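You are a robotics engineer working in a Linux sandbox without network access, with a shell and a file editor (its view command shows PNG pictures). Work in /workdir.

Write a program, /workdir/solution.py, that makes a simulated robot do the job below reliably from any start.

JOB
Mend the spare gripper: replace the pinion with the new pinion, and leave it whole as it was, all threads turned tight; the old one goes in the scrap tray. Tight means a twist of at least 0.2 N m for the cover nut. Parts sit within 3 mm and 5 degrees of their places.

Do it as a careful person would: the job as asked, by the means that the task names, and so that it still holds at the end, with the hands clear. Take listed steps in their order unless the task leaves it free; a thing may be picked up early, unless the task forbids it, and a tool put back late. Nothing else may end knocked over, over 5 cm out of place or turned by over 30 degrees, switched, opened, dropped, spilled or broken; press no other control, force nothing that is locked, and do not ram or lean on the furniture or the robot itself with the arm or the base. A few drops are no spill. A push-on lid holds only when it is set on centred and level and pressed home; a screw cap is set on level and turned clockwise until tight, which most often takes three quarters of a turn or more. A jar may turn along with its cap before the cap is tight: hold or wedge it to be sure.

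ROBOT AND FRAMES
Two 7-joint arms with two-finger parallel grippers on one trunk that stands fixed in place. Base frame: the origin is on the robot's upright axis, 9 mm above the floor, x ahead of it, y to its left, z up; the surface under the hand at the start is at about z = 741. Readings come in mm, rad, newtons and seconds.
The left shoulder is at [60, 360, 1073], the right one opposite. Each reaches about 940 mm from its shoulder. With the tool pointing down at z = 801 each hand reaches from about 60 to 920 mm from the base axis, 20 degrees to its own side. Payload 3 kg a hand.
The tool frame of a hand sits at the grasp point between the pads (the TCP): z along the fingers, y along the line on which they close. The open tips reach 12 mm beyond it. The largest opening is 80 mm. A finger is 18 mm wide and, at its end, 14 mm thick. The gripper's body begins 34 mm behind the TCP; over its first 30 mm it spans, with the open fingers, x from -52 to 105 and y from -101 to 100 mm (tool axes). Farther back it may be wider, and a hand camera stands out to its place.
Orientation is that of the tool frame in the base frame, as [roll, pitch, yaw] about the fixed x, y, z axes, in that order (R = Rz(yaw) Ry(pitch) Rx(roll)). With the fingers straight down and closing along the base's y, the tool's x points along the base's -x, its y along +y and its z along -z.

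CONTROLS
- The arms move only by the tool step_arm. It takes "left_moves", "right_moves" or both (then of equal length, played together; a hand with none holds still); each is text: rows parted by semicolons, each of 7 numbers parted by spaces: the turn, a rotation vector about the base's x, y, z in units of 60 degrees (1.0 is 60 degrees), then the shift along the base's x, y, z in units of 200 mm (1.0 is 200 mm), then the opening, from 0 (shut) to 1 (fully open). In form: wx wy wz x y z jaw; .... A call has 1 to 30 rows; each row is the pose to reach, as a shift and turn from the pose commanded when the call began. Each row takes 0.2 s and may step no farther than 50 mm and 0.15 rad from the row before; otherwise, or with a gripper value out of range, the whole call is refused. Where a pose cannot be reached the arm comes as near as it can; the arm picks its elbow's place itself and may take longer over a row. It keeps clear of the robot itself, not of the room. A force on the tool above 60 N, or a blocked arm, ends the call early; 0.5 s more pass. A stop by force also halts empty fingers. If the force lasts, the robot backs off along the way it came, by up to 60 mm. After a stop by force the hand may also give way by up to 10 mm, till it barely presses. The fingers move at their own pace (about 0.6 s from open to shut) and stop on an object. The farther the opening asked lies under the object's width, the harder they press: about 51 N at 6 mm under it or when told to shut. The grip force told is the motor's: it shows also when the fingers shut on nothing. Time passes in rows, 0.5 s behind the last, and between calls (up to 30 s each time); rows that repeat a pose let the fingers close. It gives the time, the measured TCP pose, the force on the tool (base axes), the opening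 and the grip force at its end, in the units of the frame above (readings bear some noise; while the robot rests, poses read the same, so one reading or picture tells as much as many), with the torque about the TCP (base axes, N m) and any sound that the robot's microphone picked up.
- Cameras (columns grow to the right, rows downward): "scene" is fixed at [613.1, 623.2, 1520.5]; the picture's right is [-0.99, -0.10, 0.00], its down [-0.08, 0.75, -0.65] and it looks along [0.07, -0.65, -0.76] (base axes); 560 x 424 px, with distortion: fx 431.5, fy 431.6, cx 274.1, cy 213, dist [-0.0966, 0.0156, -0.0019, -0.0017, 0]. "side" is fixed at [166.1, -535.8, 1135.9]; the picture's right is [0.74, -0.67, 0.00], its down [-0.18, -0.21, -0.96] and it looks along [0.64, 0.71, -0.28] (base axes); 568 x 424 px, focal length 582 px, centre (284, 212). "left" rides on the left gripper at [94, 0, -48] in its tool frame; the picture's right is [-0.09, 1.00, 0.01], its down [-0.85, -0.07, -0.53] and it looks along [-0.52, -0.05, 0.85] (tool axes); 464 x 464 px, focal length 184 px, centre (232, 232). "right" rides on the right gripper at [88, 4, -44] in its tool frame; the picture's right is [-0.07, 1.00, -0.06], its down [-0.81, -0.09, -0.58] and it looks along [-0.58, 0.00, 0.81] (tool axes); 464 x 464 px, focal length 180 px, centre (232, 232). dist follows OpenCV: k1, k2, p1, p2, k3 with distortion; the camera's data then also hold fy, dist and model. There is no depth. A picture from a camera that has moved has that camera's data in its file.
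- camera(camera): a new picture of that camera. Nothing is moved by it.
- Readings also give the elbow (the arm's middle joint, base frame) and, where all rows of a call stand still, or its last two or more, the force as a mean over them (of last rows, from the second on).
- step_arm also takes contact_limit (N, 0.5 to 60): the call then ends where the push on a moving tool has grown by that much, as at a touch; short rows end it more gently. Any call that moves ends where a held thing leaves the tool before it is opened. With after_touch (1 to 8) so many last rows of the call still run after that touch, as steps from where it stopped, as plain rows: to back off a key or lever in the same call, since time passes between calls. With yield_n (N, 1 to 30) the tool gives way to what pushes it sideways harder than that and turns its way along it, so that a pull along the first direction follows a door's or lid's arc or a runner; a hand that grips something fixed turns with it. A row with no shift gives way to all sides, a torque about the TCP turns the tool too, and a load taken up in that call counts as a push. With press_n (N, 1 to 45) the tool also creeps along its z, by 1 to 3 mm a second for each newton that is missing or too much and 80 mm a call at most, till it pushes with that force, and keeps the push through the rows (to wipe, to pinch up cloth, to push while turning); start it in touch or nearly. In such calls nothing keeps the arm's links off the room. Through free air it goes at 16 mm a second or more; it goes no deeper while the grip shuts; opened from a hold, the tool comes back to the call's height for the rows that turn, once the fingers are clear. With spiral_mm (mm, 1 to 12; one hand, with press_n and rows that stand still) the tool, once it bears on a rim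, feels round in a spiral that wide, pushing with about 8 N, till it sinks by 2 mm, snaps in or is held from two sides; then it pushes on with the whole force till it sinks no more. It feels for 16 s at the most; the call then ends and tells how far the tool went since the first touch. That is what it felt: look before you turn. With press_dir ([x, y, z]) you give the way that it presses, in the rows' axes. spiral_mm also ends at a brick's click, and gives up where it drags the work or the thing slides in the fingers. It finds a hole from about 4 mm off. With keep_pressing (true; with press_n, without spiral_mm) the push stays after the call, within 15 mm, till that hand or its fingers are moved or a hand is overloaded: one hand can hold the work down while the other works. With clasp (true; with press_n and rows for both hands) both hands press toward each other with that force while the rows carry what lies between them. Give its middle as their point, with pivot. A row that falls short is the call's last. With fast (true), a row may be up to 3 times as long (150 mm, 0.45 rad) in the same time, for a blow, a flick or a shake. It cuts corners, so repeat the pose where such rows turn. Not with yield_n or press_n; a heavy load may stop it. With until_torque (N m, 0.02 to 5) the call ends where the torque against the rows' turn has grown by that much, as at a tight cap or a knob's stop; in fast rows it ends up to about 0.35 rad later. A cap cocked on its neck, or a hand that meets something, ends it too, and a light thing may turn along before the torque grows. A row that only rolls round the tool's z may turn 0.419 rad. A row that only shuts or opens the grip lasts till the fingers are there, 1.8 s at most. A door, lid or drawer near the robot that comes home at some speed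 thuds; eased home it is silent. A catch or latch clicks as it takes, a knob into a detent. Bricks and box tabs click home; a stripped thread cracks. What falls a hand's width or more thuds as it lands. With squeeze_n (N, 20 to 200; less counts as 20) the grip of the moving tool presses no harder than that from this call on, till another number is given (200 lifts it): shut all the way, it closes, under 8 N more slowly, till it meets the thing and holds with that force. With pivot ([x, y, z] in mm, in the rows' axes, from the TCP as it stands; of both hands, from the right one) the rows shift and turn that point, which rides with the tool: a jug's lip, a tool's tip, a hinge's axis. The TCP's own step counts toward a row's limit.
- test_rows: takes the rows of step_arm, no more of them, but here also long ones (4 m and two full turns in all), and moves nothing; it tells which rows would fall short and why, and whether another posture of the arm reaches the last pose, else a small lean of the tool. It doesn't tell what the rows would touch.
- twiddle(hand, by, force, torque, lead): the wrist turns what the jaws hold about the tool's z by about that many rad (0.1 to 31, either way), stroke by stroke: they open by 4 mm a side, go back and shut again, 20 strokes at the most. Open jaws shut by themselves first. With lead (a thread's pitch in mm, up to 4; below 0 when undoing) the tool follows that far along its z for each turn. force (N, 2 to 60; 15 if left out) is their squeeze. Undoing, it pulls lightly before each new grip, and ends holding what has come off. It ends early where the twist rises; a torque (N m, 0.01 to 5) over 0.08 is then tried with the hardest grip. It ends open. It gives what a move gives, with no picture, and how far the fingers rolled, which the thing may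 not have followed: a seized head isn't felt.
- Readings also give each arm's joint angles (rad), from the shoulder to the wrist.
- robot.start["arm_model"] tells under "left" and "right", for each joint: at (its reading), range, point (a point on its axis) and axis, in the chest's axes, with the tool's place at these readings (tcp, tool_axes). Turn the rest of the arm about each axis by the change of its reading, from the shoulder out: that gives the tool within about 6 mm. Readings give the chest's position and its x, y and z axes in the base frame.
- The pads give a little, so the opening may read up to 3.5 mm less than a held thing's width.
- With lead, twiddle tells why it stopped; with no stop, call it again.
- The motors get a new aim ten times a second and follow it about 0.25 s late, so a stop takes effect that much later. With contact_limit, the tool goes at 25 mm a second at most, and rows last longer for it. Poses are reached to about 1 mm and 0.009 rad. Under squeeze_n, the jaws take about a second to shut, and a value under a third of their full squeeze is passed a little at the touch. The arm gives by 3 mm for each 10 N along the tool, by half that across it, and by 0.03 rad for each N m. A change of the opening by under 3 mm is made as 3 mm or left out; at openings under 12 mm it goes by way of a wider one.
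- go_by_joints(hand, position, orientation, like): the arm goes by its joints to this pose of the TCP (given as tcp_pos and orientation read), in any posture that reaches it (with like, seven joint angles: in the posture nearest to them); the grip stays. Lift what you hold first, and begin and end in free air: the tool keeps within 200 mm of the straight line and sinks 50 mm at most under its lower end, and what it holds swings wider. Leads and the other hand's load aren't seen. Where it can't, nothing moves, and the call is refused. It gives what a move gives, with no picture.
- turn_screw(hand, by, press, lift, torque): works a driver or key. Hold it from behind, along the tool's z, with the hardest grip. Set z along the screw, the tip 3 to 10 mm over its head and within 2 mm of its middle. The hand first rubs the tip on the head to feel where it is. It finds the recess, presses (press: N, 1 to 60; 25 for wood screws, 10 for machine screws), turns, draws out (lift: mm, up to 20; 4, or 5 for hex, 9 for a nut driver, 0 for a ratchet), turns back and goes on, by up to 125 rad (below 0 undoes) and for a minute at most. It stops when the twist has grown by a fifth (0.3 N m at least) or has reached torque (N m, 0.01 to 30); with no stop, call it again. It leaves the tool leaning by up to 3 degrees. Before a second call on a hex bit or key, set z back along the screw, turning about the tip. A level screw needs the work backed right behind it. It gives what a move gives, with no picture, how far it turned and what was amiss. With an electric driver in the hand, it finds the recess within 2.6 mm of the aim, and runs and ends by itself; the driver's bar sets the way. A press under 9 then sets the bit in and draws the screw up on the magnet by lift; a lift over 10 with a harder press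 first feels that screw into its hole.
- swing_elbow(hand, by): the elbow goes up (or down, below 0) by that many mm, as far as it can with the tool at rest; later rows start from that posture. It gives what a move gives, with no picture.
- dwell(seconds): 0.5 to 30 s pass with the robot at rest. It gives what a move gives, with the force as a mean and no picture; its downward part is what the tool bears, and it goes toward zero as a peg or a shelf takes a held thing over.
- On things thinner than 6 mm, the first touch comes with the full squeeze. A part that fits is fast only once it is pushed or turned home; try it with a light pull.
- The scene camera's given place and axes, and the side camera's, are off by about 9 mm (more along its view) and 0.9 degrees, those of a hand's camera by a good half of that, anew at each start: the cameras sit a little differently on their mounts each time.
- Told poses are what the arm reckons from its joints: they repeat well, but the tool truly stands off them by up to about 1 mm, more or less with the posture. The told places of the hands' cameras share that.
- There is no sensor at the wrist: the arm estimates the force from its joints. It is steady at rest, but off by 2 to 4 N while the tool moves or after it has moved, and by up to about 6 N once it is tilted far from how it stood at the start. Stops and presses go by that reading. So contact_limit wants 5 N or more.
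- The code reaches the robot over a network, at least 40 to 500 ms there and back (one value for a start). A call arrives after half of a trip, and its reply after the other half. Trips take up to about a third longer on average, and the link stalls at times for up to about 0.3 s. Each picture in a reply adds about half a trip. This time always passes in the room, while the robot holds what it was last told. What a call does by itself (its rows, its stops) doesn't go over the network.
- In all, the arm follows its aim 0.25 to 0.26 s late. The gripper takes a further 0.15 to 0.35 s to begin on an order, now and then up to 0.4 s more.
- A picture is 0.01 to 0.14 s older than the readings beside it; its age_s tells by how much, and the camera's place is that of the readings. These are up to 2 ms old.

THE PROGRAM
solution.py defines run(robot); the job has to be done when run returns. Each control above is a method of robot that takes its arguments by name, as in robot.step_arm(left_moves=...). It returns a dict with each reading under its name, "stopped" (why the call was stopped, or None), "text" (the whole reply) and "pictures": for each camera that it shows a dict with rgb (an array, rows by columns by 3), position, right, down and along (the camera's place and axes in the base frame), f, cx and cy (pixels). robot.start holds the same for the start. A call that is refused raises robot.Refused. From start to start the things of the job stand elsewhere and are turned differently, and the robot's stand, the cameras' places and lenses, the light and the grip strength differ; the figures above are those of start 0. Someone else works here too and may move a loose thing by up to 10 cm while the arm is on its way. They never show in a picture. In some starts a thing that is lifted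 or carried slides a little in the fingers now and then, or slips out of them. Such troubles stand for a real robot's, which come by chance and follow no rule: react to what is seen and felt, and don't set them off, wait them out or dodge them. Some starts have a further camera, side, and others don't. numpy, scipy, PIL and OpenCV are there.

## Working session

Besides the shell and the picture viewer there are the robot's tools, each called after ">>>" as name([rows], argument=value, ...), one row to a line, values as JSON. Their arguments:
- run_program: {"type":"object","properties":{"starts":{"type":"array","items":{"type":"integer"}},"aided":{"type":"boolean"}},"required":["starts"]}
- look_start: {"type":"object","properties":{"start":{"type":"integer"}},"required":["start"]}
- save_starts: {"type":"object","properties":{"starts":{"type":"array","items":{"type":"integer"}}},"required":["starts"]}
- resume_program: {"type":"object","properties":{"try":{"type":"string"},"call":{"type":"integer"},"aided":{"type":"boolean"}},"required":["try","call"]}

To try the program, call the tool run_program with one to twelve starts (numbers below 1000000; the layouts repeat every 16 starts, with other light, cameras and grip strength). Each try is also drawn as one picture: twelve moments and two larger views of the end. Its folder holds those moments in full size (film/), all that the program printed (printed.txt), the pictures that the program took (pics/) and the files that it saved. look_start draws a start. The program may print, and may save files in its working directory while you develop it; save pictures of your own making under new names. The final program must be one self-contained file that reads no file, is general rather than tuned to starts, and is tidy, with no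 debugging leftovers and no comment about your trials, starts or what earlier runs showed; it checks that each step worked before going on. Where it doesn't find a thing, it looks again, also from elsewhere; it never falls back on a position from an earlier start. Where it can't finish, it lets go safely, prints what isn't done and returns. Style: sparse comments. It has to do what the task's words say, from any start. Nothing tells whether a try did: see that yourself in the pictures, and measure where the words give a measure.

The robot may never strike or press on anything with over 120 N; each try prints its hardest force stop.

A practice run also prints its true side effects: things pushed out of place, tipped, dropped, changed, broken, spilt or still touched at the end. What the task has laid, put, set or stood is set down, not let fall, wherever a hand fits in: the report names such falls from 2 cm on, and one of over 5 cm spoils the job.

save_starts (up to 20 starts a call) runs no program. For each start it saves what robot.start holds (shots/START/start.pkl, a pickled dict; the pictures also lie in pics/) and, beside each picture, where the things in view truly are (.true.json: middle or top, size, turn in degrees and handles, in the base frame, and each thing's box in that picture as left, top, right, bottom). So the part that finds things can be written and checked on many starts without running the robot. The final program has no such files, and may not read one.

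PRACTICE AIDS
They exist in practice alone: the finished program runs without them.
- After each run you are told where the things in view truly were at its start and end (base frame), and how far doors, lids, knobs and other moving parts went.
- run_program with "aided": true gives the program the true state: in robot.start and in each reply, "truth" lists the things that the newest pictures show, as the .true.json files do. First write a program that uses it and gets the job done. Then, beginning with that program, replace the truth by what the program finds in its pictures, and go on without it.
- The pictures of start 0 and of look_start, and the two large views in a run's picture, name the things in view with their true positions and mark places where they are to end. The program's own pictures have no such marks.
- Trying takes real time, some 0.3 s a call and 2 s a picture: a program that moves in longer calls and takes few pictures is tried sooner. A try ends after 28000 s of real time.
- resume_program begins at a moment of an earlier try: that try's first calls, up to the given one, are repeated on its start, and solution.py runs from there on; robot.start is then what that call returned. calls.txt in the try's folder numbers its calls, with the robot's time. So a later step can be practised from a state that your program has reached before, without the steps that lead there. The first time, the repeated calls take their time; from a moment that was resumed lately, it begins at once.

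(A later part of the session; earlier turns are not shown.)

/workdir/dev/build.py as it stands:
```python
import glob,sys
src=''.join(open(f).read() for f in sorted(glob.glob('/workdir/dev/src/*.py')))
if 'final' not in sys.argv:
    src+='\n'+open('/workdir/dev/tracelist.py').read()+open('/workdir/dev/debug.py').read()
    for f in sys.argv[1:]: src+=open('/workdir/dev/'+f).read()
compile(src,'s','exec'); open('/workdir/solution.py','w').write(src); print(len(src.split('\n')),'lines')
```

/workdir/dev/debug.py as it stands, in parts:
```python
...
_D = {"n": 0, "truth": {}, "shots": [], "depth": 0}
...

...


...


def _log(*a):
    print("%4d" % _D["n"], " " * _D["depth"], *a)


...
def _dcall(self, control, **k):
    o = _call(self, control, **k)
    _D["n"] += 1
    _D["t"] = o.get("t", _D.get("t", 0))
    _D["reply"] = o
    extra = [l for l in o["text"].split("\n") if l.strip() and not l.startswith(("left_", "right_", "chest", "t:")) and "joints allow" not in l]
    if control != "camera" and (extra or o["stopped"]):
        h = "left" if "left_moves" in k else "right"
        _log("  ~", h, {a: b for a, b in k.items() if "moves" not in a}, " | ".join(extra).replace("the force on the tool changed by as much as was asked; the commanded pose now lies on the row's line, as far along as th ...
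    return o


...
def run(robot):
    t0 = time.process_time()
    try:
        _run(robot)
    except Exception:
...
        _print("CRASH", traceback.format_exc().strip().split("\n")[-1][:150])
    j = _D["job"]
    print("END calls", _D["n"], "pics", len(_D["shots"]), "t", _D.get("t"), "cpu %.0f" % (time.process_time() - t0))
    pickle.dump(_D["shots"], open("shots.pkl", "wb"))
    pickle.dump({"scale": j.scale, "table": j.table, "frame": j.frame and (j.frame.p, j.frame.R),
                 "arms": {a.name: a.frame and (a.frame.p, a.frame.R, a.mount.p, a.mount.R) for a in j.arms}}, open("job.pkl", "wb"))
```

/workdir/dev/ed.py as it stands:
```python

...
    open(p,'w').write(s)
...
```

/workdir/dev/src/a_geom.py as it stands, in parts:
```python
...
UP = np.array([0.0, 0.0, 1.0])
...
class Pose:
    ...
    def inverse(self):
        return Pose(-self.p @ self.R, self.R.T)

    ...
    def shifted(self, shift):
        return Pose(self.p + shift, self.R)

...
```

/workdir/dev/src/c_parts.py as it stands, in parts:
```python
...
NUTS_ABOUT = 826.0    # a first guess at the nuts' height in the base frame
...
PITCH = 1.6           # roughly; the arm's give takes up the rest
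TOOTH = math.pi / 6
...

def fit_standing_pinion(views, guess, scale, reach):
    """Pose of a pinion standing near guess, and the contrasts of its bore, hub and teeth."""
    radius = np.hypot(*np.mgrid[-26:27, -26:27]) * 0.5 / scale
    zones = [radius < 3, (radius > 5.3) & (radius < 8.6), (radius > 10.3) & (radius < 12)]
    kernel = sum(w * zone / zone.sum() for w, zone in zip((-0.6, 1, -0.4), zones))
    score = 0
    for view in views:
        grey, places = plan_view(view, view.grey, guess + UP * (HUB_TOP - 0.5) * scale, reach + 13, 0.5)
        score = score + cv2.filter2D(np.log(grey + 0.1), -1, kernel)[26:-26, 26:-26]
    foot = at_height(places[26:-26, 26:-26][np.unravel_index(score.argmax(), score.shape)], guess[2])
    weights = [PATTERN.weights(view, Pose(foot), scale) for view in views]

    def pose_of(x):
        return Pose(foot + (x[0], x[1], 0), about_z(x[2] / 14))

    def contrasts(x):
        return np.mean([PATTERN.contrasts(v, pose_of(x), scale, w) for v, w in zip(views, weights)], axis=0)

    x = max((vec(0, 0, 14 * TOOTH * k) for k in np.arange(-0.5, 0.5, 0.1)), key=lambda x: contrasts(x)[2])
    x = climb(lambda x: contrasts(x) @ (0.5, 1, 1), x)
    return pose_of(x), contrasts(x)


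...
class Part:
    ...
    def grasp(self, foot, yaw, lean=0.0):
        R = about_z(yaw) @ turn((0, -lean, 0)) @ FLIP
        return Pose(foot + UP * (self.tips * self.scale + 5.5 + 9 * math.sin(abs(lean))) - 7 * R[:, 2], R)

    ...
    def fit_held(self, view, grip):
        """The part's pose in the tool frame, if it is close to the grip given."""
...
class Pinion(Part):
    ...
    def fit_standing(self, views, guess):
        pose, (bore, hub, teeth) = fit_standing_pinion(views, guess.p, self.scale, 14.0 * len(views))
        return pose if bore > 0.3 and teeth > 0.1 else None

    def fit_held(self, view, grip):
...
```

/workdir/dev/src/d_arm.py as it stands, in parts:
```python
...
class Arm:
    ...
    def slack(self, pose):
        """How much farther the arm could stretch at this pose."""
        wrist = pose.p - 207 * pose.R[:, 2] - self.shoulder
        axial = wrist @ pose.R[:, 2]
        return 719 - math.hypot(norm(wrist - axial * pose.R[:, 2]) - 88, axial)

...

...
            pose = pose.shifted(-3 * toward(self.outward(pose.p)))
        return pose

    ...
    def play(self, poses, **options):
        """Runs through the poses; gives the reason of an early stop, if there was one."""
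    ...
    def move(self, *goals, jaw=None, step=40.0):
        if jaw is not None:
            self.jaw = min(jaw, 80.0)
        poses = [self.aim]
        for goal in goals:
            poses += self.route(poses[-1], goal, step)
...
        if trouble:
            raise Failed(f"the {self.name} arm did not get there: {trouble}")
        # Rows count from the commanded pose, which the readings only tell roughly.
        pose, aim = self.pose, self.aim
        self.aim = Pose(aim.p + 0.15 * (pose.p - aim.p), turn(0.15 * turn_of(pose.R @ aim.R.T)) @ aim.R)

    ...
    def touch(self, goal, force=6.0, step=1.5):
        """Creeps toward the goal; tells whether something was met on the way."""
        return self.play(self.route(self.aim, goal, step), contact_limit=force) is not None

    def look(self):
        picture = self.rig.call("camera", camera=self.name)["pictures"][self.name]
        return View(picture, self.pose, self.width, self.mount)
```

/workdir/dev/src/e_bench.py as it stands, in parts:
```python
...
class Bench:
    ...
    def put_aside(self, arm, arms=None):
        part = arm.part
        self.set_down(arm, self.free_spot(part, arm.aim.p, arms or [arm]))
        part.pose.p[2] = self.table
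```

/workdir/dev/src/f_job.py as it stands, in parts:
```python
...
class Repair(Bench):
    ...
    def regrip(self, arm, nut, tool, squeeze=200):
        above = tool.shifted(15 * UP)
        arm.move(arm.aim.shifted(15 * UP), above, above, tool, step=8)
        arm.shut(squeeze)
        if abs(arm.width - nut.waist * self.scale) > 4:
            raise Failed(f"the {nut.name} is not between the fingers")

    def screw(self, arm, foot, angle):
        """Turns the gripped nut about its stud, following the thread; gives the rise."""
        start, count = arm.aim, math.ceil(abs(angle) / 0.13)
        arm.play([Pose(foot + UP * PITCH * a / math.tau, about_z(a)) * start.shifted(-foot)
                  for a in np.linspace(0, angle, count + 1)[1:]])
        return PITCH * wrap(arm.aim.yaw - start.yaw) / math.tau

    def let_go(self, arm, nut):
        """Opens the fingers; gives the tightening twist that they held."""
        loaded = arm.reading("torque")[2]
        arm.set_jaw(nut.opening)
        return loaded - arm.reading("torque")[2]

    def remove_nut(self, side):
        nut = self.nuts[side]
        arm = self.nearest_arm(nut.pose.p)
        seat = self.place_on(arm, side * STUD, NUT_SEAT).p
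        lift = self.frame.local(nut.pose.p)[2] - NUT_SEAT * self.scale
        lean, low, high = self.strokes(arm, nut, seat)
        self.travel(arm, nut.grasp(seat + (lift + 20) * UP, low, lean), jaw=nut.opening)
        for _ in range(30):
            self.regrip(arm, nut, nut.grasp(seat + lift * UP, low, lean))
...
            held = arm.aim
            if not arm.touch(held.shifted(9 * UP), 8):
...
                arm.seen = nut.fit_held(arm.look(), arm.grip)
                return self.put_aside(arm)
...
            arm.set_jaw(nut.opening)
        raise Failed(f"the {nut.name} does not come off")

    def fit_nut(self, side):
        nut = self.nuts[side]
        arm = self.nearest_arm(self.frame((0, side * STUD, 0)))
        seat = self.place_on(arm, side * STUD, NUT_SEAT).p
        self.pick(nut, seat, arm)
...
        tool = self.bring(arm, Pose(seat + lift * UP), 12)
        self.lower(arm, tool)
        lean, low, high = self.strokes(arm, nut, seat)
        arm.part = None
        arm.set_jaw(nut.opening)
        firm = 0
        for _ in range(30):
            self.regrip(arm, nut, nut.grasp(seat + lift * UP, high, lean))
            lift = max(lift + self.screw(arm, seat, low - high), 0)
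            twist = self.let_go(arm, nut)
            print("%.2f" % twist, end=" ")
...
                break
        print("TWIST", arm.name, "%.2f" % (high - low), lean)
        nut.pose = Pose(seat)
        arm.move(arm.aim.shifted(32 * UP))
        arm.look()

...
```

>>> run_program(starts=[0,1,3,9], aided=true)

```text
start 0: the program ran to its end; ended at 1004 s after 427 calls; force stops 0; side effects: none; picture: runs/016_start0/film.png
truly, at the start (base frame, mm): new pinion middle [771.0, -201.0, 753.0], turned 56.0 degrees; gear cover middle [704.0, 82.0, 814.0], turned -97.0 degrees; cover nut middle [710.0, 135.0, 818.0], turned 62.0 degrees; cover nut middle [697.0, 29.0, 817.0], turned -97.0 degrees; scrap tray inside top [765.0, 286.0, 745.0], turned -100.0 degrees; scrap tray middle [765.0, 286.0, 755.0], turned -100.0 degrees; gripper leaflet middle [955.0, 64.0, 869.0], turned -98.0 degrees
truly, at the end (base frame, mm): new pinion middle [704.0, 82.0, 801.0], turned 53.0 degrees; gear cover middle [703.0, 82.0, 814.0], turned -97.0 degrees; cover nut middle [710.0, 135.0, 817.0], turned -39.0 degrees; cover nut middle [697.0, 29.0, 817.0], turned -47.0 degrees; pinion middle [766.0, 287.0, 757.0], turned -97.0 degrees; scrap tray inside top [765.0, 286.0, 745.0], turned -100.0 degrees
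  = left
 246      TRUE V46 cover nut [697, 27, 835] y117 t0 rel[-0.6 -0.3  8. ]
 246     < fit  = [P([696.4  26.8 826.3] [ 0.3 -0.6  0.3]), 0.90]
 246    < fit_held right cover nut, V46, P([-0.4  0.  17. ] [ 0.1  0.1 44. ]) = P([ 0.  -0.1 16.7] [-0.3 -0.3 43.5])
 246   < bring left, P([696.9  27.3 813.9] [0. 0. 0.]), 12 = P([696.6  27.  830.9] [-0.  -0.1 44. ])
 247      ~ left {'contact_limit': 6.0} stopped in row 10 (left hand): the force on the tool changed by as much as was asked; the commanded pose now lies on the row's line, as far along as the tool got [696.6, 27.5, 830.9] F [0.0, 0.7, 0.5] T [0.0, -0.04, -0.18] w 27.2
 247   < lower left, P([696.6  27.  830.9] [-0.  -0.1 44. ]) = -0.04
 247   < strokes left, right cover nut, [696.9  27.3 808.4] = [0, -1.68, 0.72]
-0.02 0.02 -0.02 -0.06 0.00 -0.02 -0.01 -0.02 -0.02 -0.02 -0.02 0.04 0.02 -0.01 0.09 0.11 | 0.60 0.73 0.63 0.71 0.58 0.64 TWIST left 2.40 0
 338     TRUE V47 cover nut [697, 29, 817] y-47 t0
 338  > fit_nut 1 t=785
 338   > pick left cover nut, [709.3 133.9 808.4], left t=785
 338    < best_grasp left, left cover nut, 0.00 = P([633.6 266.  757.4] [ 0.   0.  -6.6])
 340    < fit  = [P([634.2 266.  740.3] [  0.    0.  -51.2]), 1.00]
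 344      < fit  = [P([633.3 266.  741.1] [  0.8  -0.8 -51.5]), 1.00]
 344     < fit_held left cover nut, V49, P([ 0.1  0.  16.9] [ 0.1  0.1 44.6]) = P([ 1.   0.1 16.1] [-0.7 -0.7 44.9])
 344    < grip left, left cover nut, P([634.2 266.  757.4] [ 0.   0.  -6.6]) = True
 344   < pick  = left
 346      TRUE V50 cover nut [709, 134, 836] y135 t0 rel[-0.   0.2  7.1]
 346     < fit  = [P([708.3 133.1 827.3] [-0.2 -0.1 -0.2]), 1.00]
 346    < fit_held left cover nut, V50, P([ 0.1  0.  16.9] [ 0.1  0.1 44.6]) = P([ 1.1  0.  15.8] [-0.1 -0.  44.5])
 346   < bring left, P([709.3 133.9 813.9] [0. 0. 0.]), 12 = P([709.4 134.  830.8] [-0.  -0.1 44.6])
 347      ~ left {'contact_limit': 6.0} stopped in row 12 (left hand): the force on the tool changed by as much as was asked; the commanded pose now lies on the row's line, as far along as the tool got [709.7, 134.0, 831.5] F [0.5, 1.1, 0.3] T [-0.09, -0.04, -0.28] w 27.7
 347   < lower left, P([709.4 134.  830.8] [-0.  -0.1 44.6]) = 0.66
 347   < strokes left, left cover nut, [709.3 133.9 808.4] = [0, -1.54, 0.86]
-0.02 -0.01 -0.02 -0.02 -0.02 0.01 -0.02 -0.02 -0.02 -0.02 -0.01 0.08 0.14 | 0.62 0.51 0.67 0.68 0.69 0.66 TWIST left 2.40 0
 426     TRUE V51 cover nut [710, 135, 817] y-39 t0
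END calls 427 pics 52 t 1004.0 cpu 6

start 1: the program ran to its end; ended at 239 s after 128 calls; force stops 0; side effects: none; picture: runs/016_start1/film.png
truly, at the start (base frame, mm): new pinion middle [379.0, -340.0, 757.0], turned 132.0 degrees; gear cover middle [645.0, -155.0, 814.0], turned -96.0 degrees; cover nut middle [650.0, -105.0, 818.0], turned -179.0 degrees; cover nut middle [640.0, -205.0, 817.0], turned -96.0 degrees; scrap tray inside top [732.0, 120.0, 750.0], turned -97.0 degrees
truly, at the end (base frame, mm): new pinion middle [379.0, -340.0, 757.0], turned 132.0 degrees; gear cover middle [645.0, -155.0, 814.0], turned -96.0 degrees; cover nut middle [650.0, -105.0, 818.0], turned -179.0 degrees; cover nut middle [640.0, -205.0, 817.0], turned -96.0 degrees; scrap tray inside top [732.0, 120.0, 750.0], turned -97.0 degrees; gripper leaflet middle [903.0, -153.0, 883.0], turned -94.0 degrees; scrap tray middle [732.0, 120.0, 759.0], turned -97.0 degrees
1] [0. 0. 0.])]
  55   < fit_standing_pinion  = [P([ 385.  -351.1  746.1] [  0.    0.  -12.4]), [0.23 0.06 0.09]]
  59   < fit_standing_pinion  = [P([ 787.  -366.2  746.1] [ 0.   0.  -0.8]), [ 0.3  -0.    0.03]]
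  66   < sightings new pinion, [V27, V28, V29] = [P([796.5 165.1 760.1] [0. 0. 0.]), P([686.5 147.1 760.1] [0. 0. 0.]), P([674.5  95.1 760.1] [0. 0. 0.]), P([790.5  59.1 760.1] [0. 0. 0.]), P([612.5 -82.9 760.1] [0. 0. 0.])]
  70   < fit_standing_pinion  = [P([791.4 153.8 746.1] [ 0.   0.  -7.6]), [0.13 0.   0.04]]
  74   < fit_standing_pinion  = [P([683.3 154.2 746.1] [0.  0.  0.8]), [0.2  0.11 0.04]]
  78   < fit_standing_pinion  = [P([684.7  87.2 746.1] [0.  0.  8.9]), [0.13 0.01 0.1 ]]
  82   < fit_standing_pinion  = [P([781.1  72.9 746.1] [ 0.   0.  -8.3]), [0.12 0.02 0.06]]
  86   < fit_standing_pinion  = [P([616.6 -87.1 746.1] [ 0.   0.  -8.4]), [0.19 0.01 0.06]]
  93   < sightings new pinion, [V40, V41, V42] = [P([ 394.3 -340.1  760.1] [0. 0. 0.]), P([ 780.3 -362.1  760.1] [0. 0. 0.])]
  97   < fit_standing_pinion  = [P([ 386.1 -349.3  746.1] [ 0.   0.  -5.2]), [0.14 0.08 0.09]]
 101   < fit_standing_pinion  = [P([ 787.  -366.5  746.1] [ 0.   0.  -1.9]), [ 0.29 -0.03  0.04]]
 108   < sightings new pinion, [V47, V48, V49] = [P([800.1 165.2 760.1] [0. 0. 0.]), P([680.1  95.2 760.1] [0. 0. 0.]), P([790.1  59.2 760.1] [0. 0. 0.]), P([684.1 147.2 760.1] [0. 0. 0.]), P([ 588.1 -244.8  760.1] [0. 0. 0.])]
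 112   < fit_standing_pinion  = [P([790.6 152.  746.1] [ 0.   0.  -8.4]), [0.14 0.01 0.04]]
 116   < fit_standing_pinion  = [P([686.3  84.5 746.1] [ 0.   0.  -4.2]), [ 0.24 -0.01  0.06]]
 120   < fit_standing_pinion  = [P([780.8  72.  746.1] [ 0.   0.  -9.4]), [0.12 0.02 0.05]]
 124   < fit_standing_pinion  = [P([683.2 154.5 746.1] [0.  0.  0.8]), [0.2  0.11 0.06]]
 128   < fit_standing_pinion  = [P([ 590.5 -240.6  746.1] [0.  0.  9.6]), [0.07 0.03 0.01]]
 128   ! find Failed('the new pinion is not to be found')
CRASH Traceback (most recent call last):
  File "solution.py", line 1210, in run
    _run(robot)
    ~~~~^^^^^^^
  File "solution.py", line 1076, in run
    job.look_around()
    ~~~~~~~~~~~~~~~^^
  File "solution.py", line 951, in look_around
    self.find(self.new)
    ~~~~~~~~~^^^^^^^^^^
  File "solution.py", line 1129, in wrapped
    out = fn(*a, **k)
  File "solution.py", line 783, in find
    raise Failed(f"the {part.name} is not to be found")
<run_path>.Failed: the new pinion is not to be found

END calls 128 pics 60 t 238.2 cpu 6

start 3: the program ran to its end; ended at 1256 s after 508 calls; force stops 0; side effects: none; picture: runs/016_start3/film.png
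truly, at the start (base frame, mm): new pinion middle [842.0, -313.0, 765.0], turned 180.0 degrees; gear cover middle [697.0, -84.0, 828.0], turned -90.0 degrees; cover nut middle [697.0, -29.0, 833.0], turned 106.0 degrees; cover nut middle [696.0, -139.0, 831.0], turned -90.0 degrees; scrap tray inside top [680.0, 144.0, 757.0], turned -54.0 degrees; scrap tray middle [680.0, 144.0, 766.0], turned -54.0 degrees
truly, at the end (base frame, mm): new pinion middle [697.0, -84.0, 814.0], turned 179.0 degrees; gear cover middle [697.0, -84.0, 828.0], turned -91.0 degrees; cover nut middle [697.0, -29.0, 831.0], turned 126.0 degrees; cover nut middle [696.0, -139.0, 831.0], turned 119.0 degrees; pinion middle [681.0, 143.0, 769.0], turned -91.0 degrees; scrap tray inside top [680.0, 144.0, 757.0], turned -54.0 degrees
ght cover nut, V48, P([-0.2  0.  17.5] [ 0.  -0.  89.7]) = P([-0.6 -0.2 17.2] [ 0.1 -0.  89.7])
 259   < bring right, P([ 697.  -138.7  828.5] [0. 0. 0.]), 12 = P([ 696.8 -138.6  846.1] [  0.    0.  -45.3])
 260      ~ right {'contact_limit': 6.0} stopped in row 11 (right hand): the force on the tool changed by as much as was asked; the commanded pose now lies on the row's line, as far along as the tool got [697.0, -139.1, 847.0] F [1.2, -1.4, 0.9] T [-0.01, 0.1, 0.26] w 28.3
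 260   < lower right, P([ 696.8 -138.6  846.1] [  0.    0.  -45.3]) = 0.94
 260   < strokes right, right cover nut, [ 697.  -138.7  822.9] = [0, -0.87, 1.53]
0.01 -0.01 0.00 0.02 0.00 0.00 0.01 0.23 0.15 0.00 -0.03 -0.02 -0.02 0.02 -0.04 -0.04 -0.04 0.07 -0.02 0.03 -0.05 -0.07 0.03 0.09 0.06 -0.04 0.04 0.10 0.02 0.12 | 0.84 0.88 0.73 0.85 0.65 0.63 TWIST right 2.40 0
 407     TRUE V49 gear cover [697, -84, 828] y-91 t0; cover nut [696, -139, 831] y119 t0
 407  > fit_nut 1 t=990
 407   > pick left cover nut, [697.5 -28.5 822.9], right t=990
 407    < best_grasp right, left cover nut, 0.00 = P([582.8  85.9 770.4] [ 0.   0.  -0.5])
 409    < fit  = [P([581.9  85.8 753.2] [  0.    0.  -91.2]), 1.00]
 413      < fit  = [P([581.4  85.8 753.4] [ -0.5  -0.  -91.6]), 1.00]
 413     < fit_held left cover nut, V51, P([ 0.1  0.  16.9] [ 0.1  0.  90.7]) = P([ 0.5 -0.2 16.7] [ 0.6  0.  91.1])
 413    < grip right, left cover nut, P([581.9  85.8 770.4] [ 0.   0.  -0.5]) = True
 413   < pick  = right
 415      TRUE V52 cover nut [697, -29, 849] y-92 t0 rel[ 0.2 -1.   8.5]
 415     < fit  = [P([697.2 -28.  841. ] [  -0.7    0.  -134.7]), 0.91]
 415    < fit_held left cover nut, V52, P([ 0.1  0.  16.9] [ 0.1  0.  90.7]) = P([ 0.7 -0.2 16.5] [ 0.8  0.  90.6])
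 415   < bring right, P([697.5 -28.5 828.5] [0. 0. 0.]), 12 = P([697.5 -28.5 845.5] [ -0.   -0.1 -44.3])
 416      ~ right {'contact_limit': 6.0} stopped in row 9 (right hand): the force on the tool changed by as much as was asked; the commanded pose now lies on the row's line, as far along as the tool got [697.8, -28.6, 846.7] F [0.3, -1.4, -0.4] T [-0.06, 0.11, 0.3] w 28.1
 416   < lower right, P([697.5 -28.5 845.5] [ -0.   -0.1 -44.3]) = 1.24
 416   < strokes right, left cover nut, [697.5 -28.5 822.9] = [0, -0.72, 1.68]
-0.02 -0.02 0.04 -0.01 -0.01 -0.01 -0.03 0.09 0.09 -0.01 0.04 -0.02 0.00 -0.08 0.01 0.13 | 0.55 0.76 0.80 0.76 0.17 0.54 TWIST right 2.40 0
 507     TRUE V53 cover nut [697, -29, 831] y126 t0
END calls 508 pics 54 t 1255.5 cpu 7

start 9: the program ran to its end; ended at 42 s after 24 calls; force stops 0; side effects: none; picture: runs/016_start9/film.png
truly, at the start (base frame, mm): new pinion middle [657.0, -96.0, 768.0], turned 23.0 degrees; gear cover middle [801.0, 112.0, 830.0], turned -83.0 degrees; cover nut middle [795.0, 166.0, 833.0], turned -83.0 degrees; cover nut middle [807.0, 59.0, 833.0], turned -83.0 degrees; scrap tray inside top [825.0, 404.0, 760.0], turned -128.0 degrees
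truly, at the end (base frame, mm): new pinion middle [657.0, -96.0, 768.0], turned 23.0 degrees; gear cover middle [801.0, 112.0, 830.0], turned -83.0 degrees; cover nut middle [795.0, 166.0, 833.0], turned -83.0 degrees; cover nut middle [807.0, 59.0, 833.0], turned -83.0 degrees; scrap tray inside top [825.0, 404.0, 760.0], turned -128.0 degrees; gripper leaflet middle [1064.0, 45.0, 898.0], turned -84.0 degrees; scrap tray middle [825.0, 404.0, 769.0], turned -128.0 degrees
   2  < spot_work  = P([808.5 113.7 806. ] [0. 0. 7.])
   4     TRUE V0 new pinion [657, -96, 768] y23 t0; gear cover [801, 112, 830] y-83 t0; cover nut [795, 166, 833] y-83 t0; cover nut [807, 59, 833] y-83 t0; gripper leaflet [1064, 45, 898] y-84 t0; scrap tray [825, 404, 769] y-128 t0
  19  < calibrate left, P([808.5 113.7 806. ] [0. 0. 7.]) = [801.8 112.8 818.7   0.1   1.    0.2   0.2  -6.8  -6.    2.5   0.   -0.   -0. ]
  24     ~ right {} right hand out of reach, approached as far as the arm can: row 3 (row 3: the arm is stretched; short by 8.0 mm and 0.087 rad) [725.1, 93.3, 933.3] F [-0.2, 0.7, -1.7] T [-0.12, -0.02, -0.12] w 79.9
  24   ! calibrate Failed('the right arm did not get there: it fell short')
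CRASH ^
  File "solution.py", line 1076, in run
    job.look_around()
    ~~~~~~~~~~~~~~~^^
  File "solution.py", line 943, in look_around
    cover, *nuts = self.survey()
                   ~~~~~~~~~~~^^
  File "solution.py", line 715, in survey
    x = self.calibrate(arm, frame)
  File "solution.py", line 1129, in wrapped
    out = fn(*a, **k)
  File "solution.py", line 699, in calibrate
    views += [look(0.5, 0, -0.35, 30, 110), look(-0.5, 0, 0.35, 30, 110)]
                                            ~~~~^^^^^^^^^^^^^^^^^^^^^^^^
  File "solution.py", line 691, in look
    arm.move(arm.within_reach(Pose(frame.p + 11 * UP - R @ (x, 0, z), R)))
    ~~~~~~~~^^^^^^^^^^^^^^^^^^^^^^^^^^^^^^^^^^^^^^^^^^^^^^^^^^^^^^^^^^^^^^
  File "solution.py", line 617, in move
    raise Failed(f"the {self.name} arm did not get there: {trouble}")
<run_path>.Failed: the right arm did not get there: it fell short

END calls 24 pics 10 t 42.0 cpu 1
```

```bash
cd /workdir/dev; ls -la --time-style=full-iso ../runs/016_start*/printed.txt; python - <<'E'
def sub(p,*pairs):
    p='/workdir/dev/src/'+p; s=open(p).read()
    for a,b in pairs:
        assert s.count(a)==1,(p,a,s.count(a))
        s=s.replace(a,b)
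    open(p,'w').write(s)
open('/workdir/dev/ed.py','w').write('''
def sub(p,*pairs):
    p='/workdir/dev/src/'+p; s=open(p).read()
    for a,b in pairs:
        assert s.count(a)==1,(p,a,s.count(a))
        s=s.replace(a,b)
    open(p,'w').write(s)
def cut(p,a,b,new):
    p='/workdir/dev/src/'+p; s=open(p).read()
    assert s.count(a)==1,(p,a,s.count(a))
    i=s.index(a); j=s.index(b,i+1) if b else len(s)
    open(p,'w').write(s[:i]+new+s[j:])
''')
from ed import *
sub('d_arm.py',('''    def within_reach(self, pose):
        while self.slack(pose) < 12:''','''    def within_reach(self, pose, spare=12.0):
        while self.slack(pose) < spare:'''),
('trouble = self.play(poses[1:])','trouble = self.play([self.within_reach(pose, 4) for pose in poses[1:]])'))
sub('c_parts.py',('def fit_standing_pinion(views, guess, scale, reach=12.0)','def fit_standing_pinion(views, guess, scale, reach)'),
('fit_standing_pinion(views, guess.p, self.scale)','fit_standing_pinion(views, guess.p, self.scale, 14.0 * len(views))'),
('PITCH = 1.25','NUT_TRAVEL = 5.8\nPITCH = 1.6           # roughly; the arm\'s give takes up the rest'))
sub('f_job.py',('''            lift = min(lift + self.screw(arm, seat, high - low), 6 * self.scale)
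            if lift > 3:
                held = arm.aim
                if not arm.touch(held.shifted(9 * UP), 8):
                    arm.part, arm.grip = nut, held.inverse() * Pose(seat + lift * UP)
                    arm.seen = nut.fit_held(arm.look(), arm.grip)
                    return self.put_aside(arm)
                arm.move(held)
''','''            lift = min(lift + self.screw(arm, seat, high - low), NUT_TRAVEL * self.scale)
            held = arm.aim
            if not arm.touch(held.shifted(9 * UP), 8):
                print("OFF after %.1f turns" % ((_ + 1) * (high - low) / 6.283))
                arm.part, arm.grip = nut, held.inverse() * Pose(seat + NUT_TRAVEL * self.scale * UP)
                arm.seen = nut.fit_held(arm.look(), arm.grip)
                return self.put_aside(arm)
            arm.play([held])
'''),('lift = 5.3 * self.scale','lift = NUT_TRAVEL * self.scale'))
cut('f_job.py','''        for _ in range(30):
            self.regrip(arm, nut, nut.grasp(seat + lift * UP, high, lean), 20)''','        nut.pose = Pose(seat)','''        firm = 0
        for _ in range(30):
            self.regrip(arm, nut, nut.grasp(seat + lift * UP, high, lean))
            lift = max(lift + self.screw(arm, seat, low - high), 0)
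            twist = self.let_go(arm, nut)
            print("%.2f" % twist, end=" ")
            firm += twist > 0.27
            if firm == 3:
                break
        print("TWIST", arm.name, "%.2f" % (high - low), lean)
''')
E
python - <<'E'
p='/workdir/dev/debug.py'; s=open(p).read()
s=s.replace('''def _log(*a):
    print("%4d" % _D["n"], " " * _D["depth"], *a)''','''_LOG = open("log.txt", "w")
_print = print


def print(*a, **k):
    _print(*a, **k, file=_LOG, flush=True)


def _log(*a):
    print("%4d" % _D["n"], " " * _D["depth"], *a)''')
s=s.replace('''        print("CRASH", traceback.format_exc()[-900:])''','''        print("CRASH", traceback.format_exc()[-1500:])
        _print("CRASH", traceback.format_exc().strip().split("\\n")[-1][:150])''')
s=s.replace('" | ".join(extra)[:330]','" | ".join(extra).replace("the force on the tool changed by as much as was asked; the commanded pose now lies on the row\'s line, as far along as the tool got", "touch")[:330]')
open(p,'w').write(s)
E
python build.py
```

```text
-rw-r--r-- 1 agent agent 14349 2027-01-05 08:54:19.464935903 +0000 ../runs/016_start0/printed.txt
-rw-r--r-- 1 agent agent  3447 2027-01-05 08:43:40.427857582 +0000 ../runs/016_start1/printed.txt
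-rw-r--r-- 1 agent agent 15695 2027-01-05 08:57:51.150840539 +0000 ../runs/016_start3/printed.txt
-rw-r--r-- 1 agent agent  1664 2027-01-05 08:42:03.404556749 +0000 ../runs/016_start9/printed.txt
1225 lines
```

>>> run_program(starts=[1,2,4,5,6,7,8,9,10,11,12,13], aided=true)

```text
start 1: the program ran to its end; ended at 1206 s after 446 calls; force stops 0; side effects: none; picture: runs/017_start1/film.png
truly, at the start (base frame, mm): new pinion middle [379.0, -340.0, 757.0], turned 132.0 degrees; gear cover middle [645.0, -155.0, 814.0], turned -96.0 degrees; cover nut middle [650.0, -105.0, 818.0], turned -179.0 degrees; cover nut middle [640.0, -205.0, 817.0], turned -96.0 degrees; scrap tray inside top [732.0, 120.0, 750.0], turned -97.0 degrees
truly, at the end (base frame, mm): new pinion middle [645.0, -155.0, 802.0], turned 144.0 degrees; gear cover middle [646.0, -155.0, 814.0], turned -96.0 degrees; cover nut middle [650.0, -105.0, 817.0], turned 159.0 degrees; cover nut middle [640.0, -205.0, 817.0], turned 163.0 degrees; pinion middle [732.0, 120.0, 761.0], turned -96.0 degrees; scrap tray inside top [732.0, 120.0, 750.0], turned -97.0 degrees

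start 2: the program ran to its end; ended at 1172 s after 438 calls; force stops 0; side effects: none; picture: runs/017_start2/film.png
truly, at the start (base frame, mm): new pinion middle [612.0, -257.0, 762.0], turned 148.0 degrees; gear cover middle [641.0, -31.0, 817.0], turned -85.0 degrees; cover nut middle [637.0, 17.0, 821.0], turned -116.0 degrees; cover nut middle [645.0, -79.0, 821.0], turned -78.0 degrees; scrap tray inside top [623.0, 232.0, 755.0], turned -105.0 degrees; scrap tray middle [623.0, 232.0, 765.0], turned -105.0 degrees; gripper leaflet middle [885.0, 45.0, 889.0], turned -86.0 degrees
truly, at the end (base frame, mm): new pinion middle [641.0, -30.0, 805.0], turned 155.0 degrees; gear cover middle [641.0, -31.0, 817.0], turned -85.0 degrees; cover nut middle [637.0, 17.0, 820.0], turned -102.0 degrees; cover nut middle [645.0, -79.0, 820.0], turned 106.0 degrees; pinion middle [623.0, 232.0, 766.0], turned -85.0 degrees; scrap tray inside top [623.0, 232.0, 755.0], turned -105.0 degrees; scrap tray middle [623.0, 232.0, 765.0], turned -105.0 degrees

start 4: the program ran to its end; ended at 675 s after 303 calls; force stops 0; side effects: none; picture: runs/017_start4/film.png
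truly, at the start (base frame, mm): new pinion middle [742.0, -132.0, 760.0], turned -56.0 degrees; gear cover middle [657.0, 19.0, 819.0], turned -88.0 degrees; cover nut middle [655.0, 71.0, 823.0], turned -88.0 degrees; cover nut middle [658.0, -33.0, 825.0], turned -141.0 degrees; scrap tray inside top [572.0, 173.0, 753.0], turned -73.0 degrees; scrap tray middle [572.0, 173.0, 762.0], turned -73.0 degrees; gripper leaflet middle [887.0, 143.0, 888.0], turned -76.0 degrees
truly, at the end (base frame, mm): new pinion middle [657.0, 19.0, 806.0], turned -27.0 degrees; gear cover middle [657.0, 18.0, 819.0], turned -89.0 degrees; cover nut middle [466.0, 68.0, 757.0], turned 46.0 degrees; cover nut middle [660.0, -82.0, 765.0], turned -53.0 degrees; scrap tray inside top [572.0, 173.0, 753.0], turned -73.0 degrees; scrap tray middle [572.0, 173.0, 762.0], turned -73.0 degrees; gripper leaflet middle [887.0, 143.0, 888.0], turned -76.0 degrees
CRASH <run_path>.Dropped: <<run_path>.Arm object at 0x7f35b6bff250>

start 5: the program ran to its end; ended at 491 s after 238 calls; force stops 0; side effects: none; picture: runs/017_start5/film.png
truly, at the start (base frame, mm): new pinion middle [723.0, -248.0, 759.0], turned 107.0 degrees; gear cover middle [687.0, -81.0, 814.0], turned -97.0 degrees; cover nut middle [692.0, -33.0, 818.0], turned -179.0 degrees; cover nut middle [681.0, -130.0, 818.0], turned -83.0 degrees; scrap tray inside top [617.0, 168.0, 752.0], turned -82.0 degrees; scrap tray middle [617.0, 168.0, 761.0], turned -82.0 degrees
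truly, at the end (base frame, mm): new pinion middle [687.0, -82.0, 802.0], turned 142.0 degrees; gear cover middle [686.0, -81.0, 814.0], turned -97.0 degrees; cover nut middle [527.0, 15.0, 756.0], turned 5.0 degrees; cover nut middle [625.0, -199.0, 756.0], turned 75.0 degrees; pinion middle [617.0, 168.0, 763.0], turned -97.0 degrees; scrap tray inside top [617.0, 168.0, 752.0], turned -82.0 degrees; gripper leaflet middle [951.0, -61.0, 889.0], turned -104.0 degrees; scrap tray middle [617.0, 168.0, 761.0], turned -82.0 degrees
CRASH <run_path>.Dropped: <<run_path>.Arm object at 0x7f5a0f887250>

start 6: the program ran to its end; ended at 1146 s after 470 calls; force stops 0; side effects: none; picture: runs/017_start6/film.png
truly, at the start (base frame, mm): new pinion middle [775.0, -233.0, 763.0], turned 4.0 degrees; gear cover middle [672.0, -35.0, 824.0], turned -94.0 degrees; cover nut middle [676.0, 18.0, 829.0], turned -60.0 degrees; cover nut middle [668.0, -89.0, 829.0], turned 119.0 degrees; scrap tray inside top [748.0, 178.0, 755.0], turned -107.0 degrees; scrap tray middle [748.0, 178.0, 765.0], turned -107.0 degrees; gripper leaflet middle [942.0, -88.0, 882.0], turned -95.0 degrees
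truly, at the end (base frame, mm): new pinion middle [672.0, -35.0, 811.0], turned -2.0 degrees; gear cover middle [672.0, -35.0, 824.0], turned -94.0 degrees; cover nut middle [676.0, 18.0, 827.0], turned -155.0 degrees; cover nut middle [668.0, -89.0, 827.0], turned -167.0 degrees; pinion middle [749.0, 177.0, 767.0], turned -95.0 degrees; scrap tray inside top [748.0, 178.0, 755.0], turned -107.0 degrees

start 7: the program ran to its end; ended at 804 s after 377 calls; force stops 0; side effects: none; picture: runs/017_start7/film.png
truly, at the start (base frame, mm): new pinion middle [531.0, -232.0, 753.0], turned -109.0 degrees; gear cover middle [728.0, -81.0, 810.0], turned -96.0 degrees; cover nut middle [733.0, -31.0, 814.0], turned -96.0 degrees; cover nut middle [722.0, -132.0, 815.0], turned -77.0 degrees; scrap tray inside top [757.0, 117.0, 745.0], turned -84.0 degrees; scrap tray middle [757.0, 117.0, 754.0], turned -84.0 degrees
truly, at the end (base frame, mm): new pinion middle [728.0, -82.0, 798.0], turned -97.0 degrees; gear cover middle [508.0, -31.0, 752.0], turned -96.0 degrees; cover nut middle [643.0, 104.0, 750.0], turned -16.0 degrees; cover nut middle [703.0, -272.0, 750.0], turned 87.0 degrees; pinion middle [757.0, 117.0, 756.0], turned -97.0 degrees; scrap tray inside top [757.0, 117.0, 745.0], turned -84.0 degrees; scrap tray middle [757.0, 117.0, 754.0], turned -84.0 degrees
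CRASH <run_path>.Failed: the cover could not be gripped

start 8: the program ran to its end; ended at 1143 s after 481 calls; force stops 0; side effects: none; picture: runs/017_start8/film.png
truly, at the start (base frame, mm): new pinion middle [609.0, -225.0, 759.0], turned 150.0 degrees; gear cover middle [697.0, -25.0, 817.0], turned -84.0 degrees; cover nut middle [692.0, 26.0, 821.0], turned -84.0 degrees; cover nut middle [702.0, -76.0, 821.0], turned -84.0 degrees; scrap tray inside top [613.0, 269.0, 751.0], turned -65.0 degrees; scrap tray middle [613.0, 269.0, 761.0], turned -65.0 degrees; gripper leaflet middle [918.0, -134.0, 886.0], turned -96.0 degrees
truly, at the end (base frame, mm): new pinion middle [697.0, -25.0, 804.0], turned 158.0 degrees; gear cover middle [697.0, -25.0, 817.0], turned -84.0 degrees; cover nut middle [692.0, 26.0, 821.0], turned -98.0 degrees; cover nut middle [702.0, -76.0, 821.0], turned 114.0 degrees; pinion middle [614.0, 270.0, 763.0], turned -84.0 degrees; scrap tray inside top [613.0, 269.0, 751.0], turned -65.0 degrees; scrap tray middle [613.0, 269.0, 761.0], turned -65.0 degrees

start 9: the program ran to its end; ended at 1411 s after 580 calls; force stops 0; side effects: none; picture: runs/017_start9/film.png
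truly, at the start (base frame, mm): new pinion middle [657.0, -96.0, 768.0], turned 23.0 degrees; gear cover middle [801.0, 112.0, 830.0], turned -83.0 degrees; cover nut middle [795.0, 166.0, 833.0], turned -83.0 degrees; cover nut middle [807.0, 59.0, 833.0], turned -83.0 degrees; scrap tray inside top [825.0, 404.0, 760.0], turned -128.0 degrees
truly, at the end (base frame, mm): new pinion middle [801.0, 112.0, 816.0], turned 37.0 degrees; gear cover middle [800.0, 112.0, 830.0], turned -84.0 degrees; cover nut middle [795.0, 166.0, 833.0], turned -124.0 degrees; cover nut middle [807.0, 59.0, 833.0], turned -137.0 degrees; pinion middle [828.0, 404.0, 772.0], turned -83.0 degrees; scrap tray inside top [825.0, 404.0, 760.0], turned -128.0 degrees

start 10: the program ran to its end; ended at 1063 s after 418 calls; force stops 0; side effects: none; picture: runs/017_start10/film.png
truly, at the start (base frame, mm): new pinion middle [754.0, -375.0, 767.0], turned 178.0 degrees; gear cover middle [753.0, -95.0, 828.0], turned -92.0 degrees; cover nut middle [754.0, -41.0, 832.0], turned -92.0 degrees; cover nut middle [751.0, -149.0, 832.0], turned -92.0 degrees; scrap tray inside top [859.0, 134.0, 759.0], turned -69.0 degrees; scrap tray middle [859.0, 134.0, 769.0], turned -69.0 degrees
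truly, at the end (base frame, mm): new pinion middle [752.0, -95.0, 815.0], turned 180.0 degrees; gear cover middle [752.0, -95.0, 828.0], turned -92.0 degrees; cover nut middle [754.0, -41.0, 832.0], turned -44.0 degrees; cover nut middle [751.0, -149.0, 832.0], turned -33.0 degrees; pinion middle [860.0, 133.0, 771.0], turned -92.0 degrees; scrap tray inside top [859.0, 134.0, 759.0], turned -69.0 degrees

start 11: the program ran to its end; ended at 1036 s after 438 calls; force stops 0; side effects: none; picture: runs/017_start11/film.png
truly, at the start (base frame, mm): new pinion middle [583.0, -98.0, 771.0], turned 105.0 degrees; gear cover middle [637.0, 15.0, 829.0], turned -91.0 degrees; cover nut middle [637.0, 66.0, 832.0], turned -91.0 degrees; cover nut middle [636.0, -36.0, 832.0], turned -91.0 degrees; scrap tray inside top [659.0, 293.0, 764.0], turned -113.0 degrees; scrap tray middle [659.0, 293.0, 773.0], turned -113.0 degrees; gripper leaflet middle [870.0, 80.0, 899.0], turned -89.0 degrees
truly, at the end (base frame, mm): new pinion middle [637.0, 15.0, 816.0], turned 91.0 degrees; gear cover middle [637.0, 15.0, 829.0], turned -91.0 degrees; cover nut middle [637.0, 66.0, 832.0], turned -113.0 degrees; cover nut middle [636.0, -36.0, 832.0], turned -75.0 degrees; pinion middle [660.0, 294.0, 775.0], turned -91.0 degrees; scrap tray middle [659.0, 293.0, 773.0], turned -113.0 degrees

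start 12: the program ran to its end; ended at 518 s after 242 calls; force stops 0; side effects: the hand isn't clear of gr worn; picture: runs/017_start12/film.png
truly, at the start (base frame, mm): new pinion middle [597.0, -56.0, 758.0], turned 46.0 degrees; gear cover middle [713.0, 4.0, 813.0], turned -85.0 degrees; cover nut middle [709.0, 52.0, 818.0], turned -65.0 degrees; cover nut middle [717.0, -45.0, 818.0], turned 45.0 degrees; scrap tray inside top [684.0, 219.0, 751.0], turned -64.0 degrees; scrap tray middle [684.0, 219.0, 761.0], turned -64.0 degrees
truly, at the end (base frame, mm): new pinion middle [597.0, -56.0, 758.0], turned 46.0 degrees; gear cover middle [713.0, 4.0, 813.0], turned -85.0 degrees; cover nut middle [584.0, 159.0, 755.0], turned 19.0 degrees; cover nut middle [719.0, -187.0, 755.0], turned 84.0 degrees; scrap tray inside top [684.0, 219.0, 751.0], turned -64.0 degrees; gripper leaflet middle [948.0, -44.0, 889.0], turned -87.0 degrees; scrap tray middle [684.0, 219.0, 761.0], turned -64.0 degrees
CRASH <run_path>.Dropped: <<run_path>.Arm object at 0x7efc817fd7f0>

start 13: the program ran to its end; ended at 1445 s after 526 calls; force stops 0; side effects: none; picture: runs/017_start13/film.png
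truly, at the start (base frame, mm): new pinion middle [684.0, -205.0, 754.0], turned -107.0 degrees; gear cover middle [689.0, -75.0, 815.0], turned -93.0 degrees; cover nut middle [692.0, -21.0, 820.0], turned 108.0 degrees; cover nut middle [687.0, -129.0, 818.0], turned -93.0 degrees; scrap tray inside top [578.0, 240.0, 746.0], turned -104.0 degrees; scrap tray middle [578.0, 240.0, 755.0], turned -104.0 degrees
truly, at the end (base frame, mm): new pinion middle [690.0, -75.0, 801.0], turned 148.0 degrees; gear cover middle [689.0, -75.0, 815.0], turned -93.0 degrees; cover nut middle [692.0, -21.0, 818.0], turned -153.0 degrees; cover nut middle [687.0, -129.0, 818.0], turned 104.0 degrees; pinion middle [578.0, 239.0, 758.0], turned -93.0 degrees; scrap tray inside top [578.0, 240.0, 746.0], turned -104.0 degrees; scrap tray middle [578.0, 240.0, 755.0], turned -104.0 degrees
```

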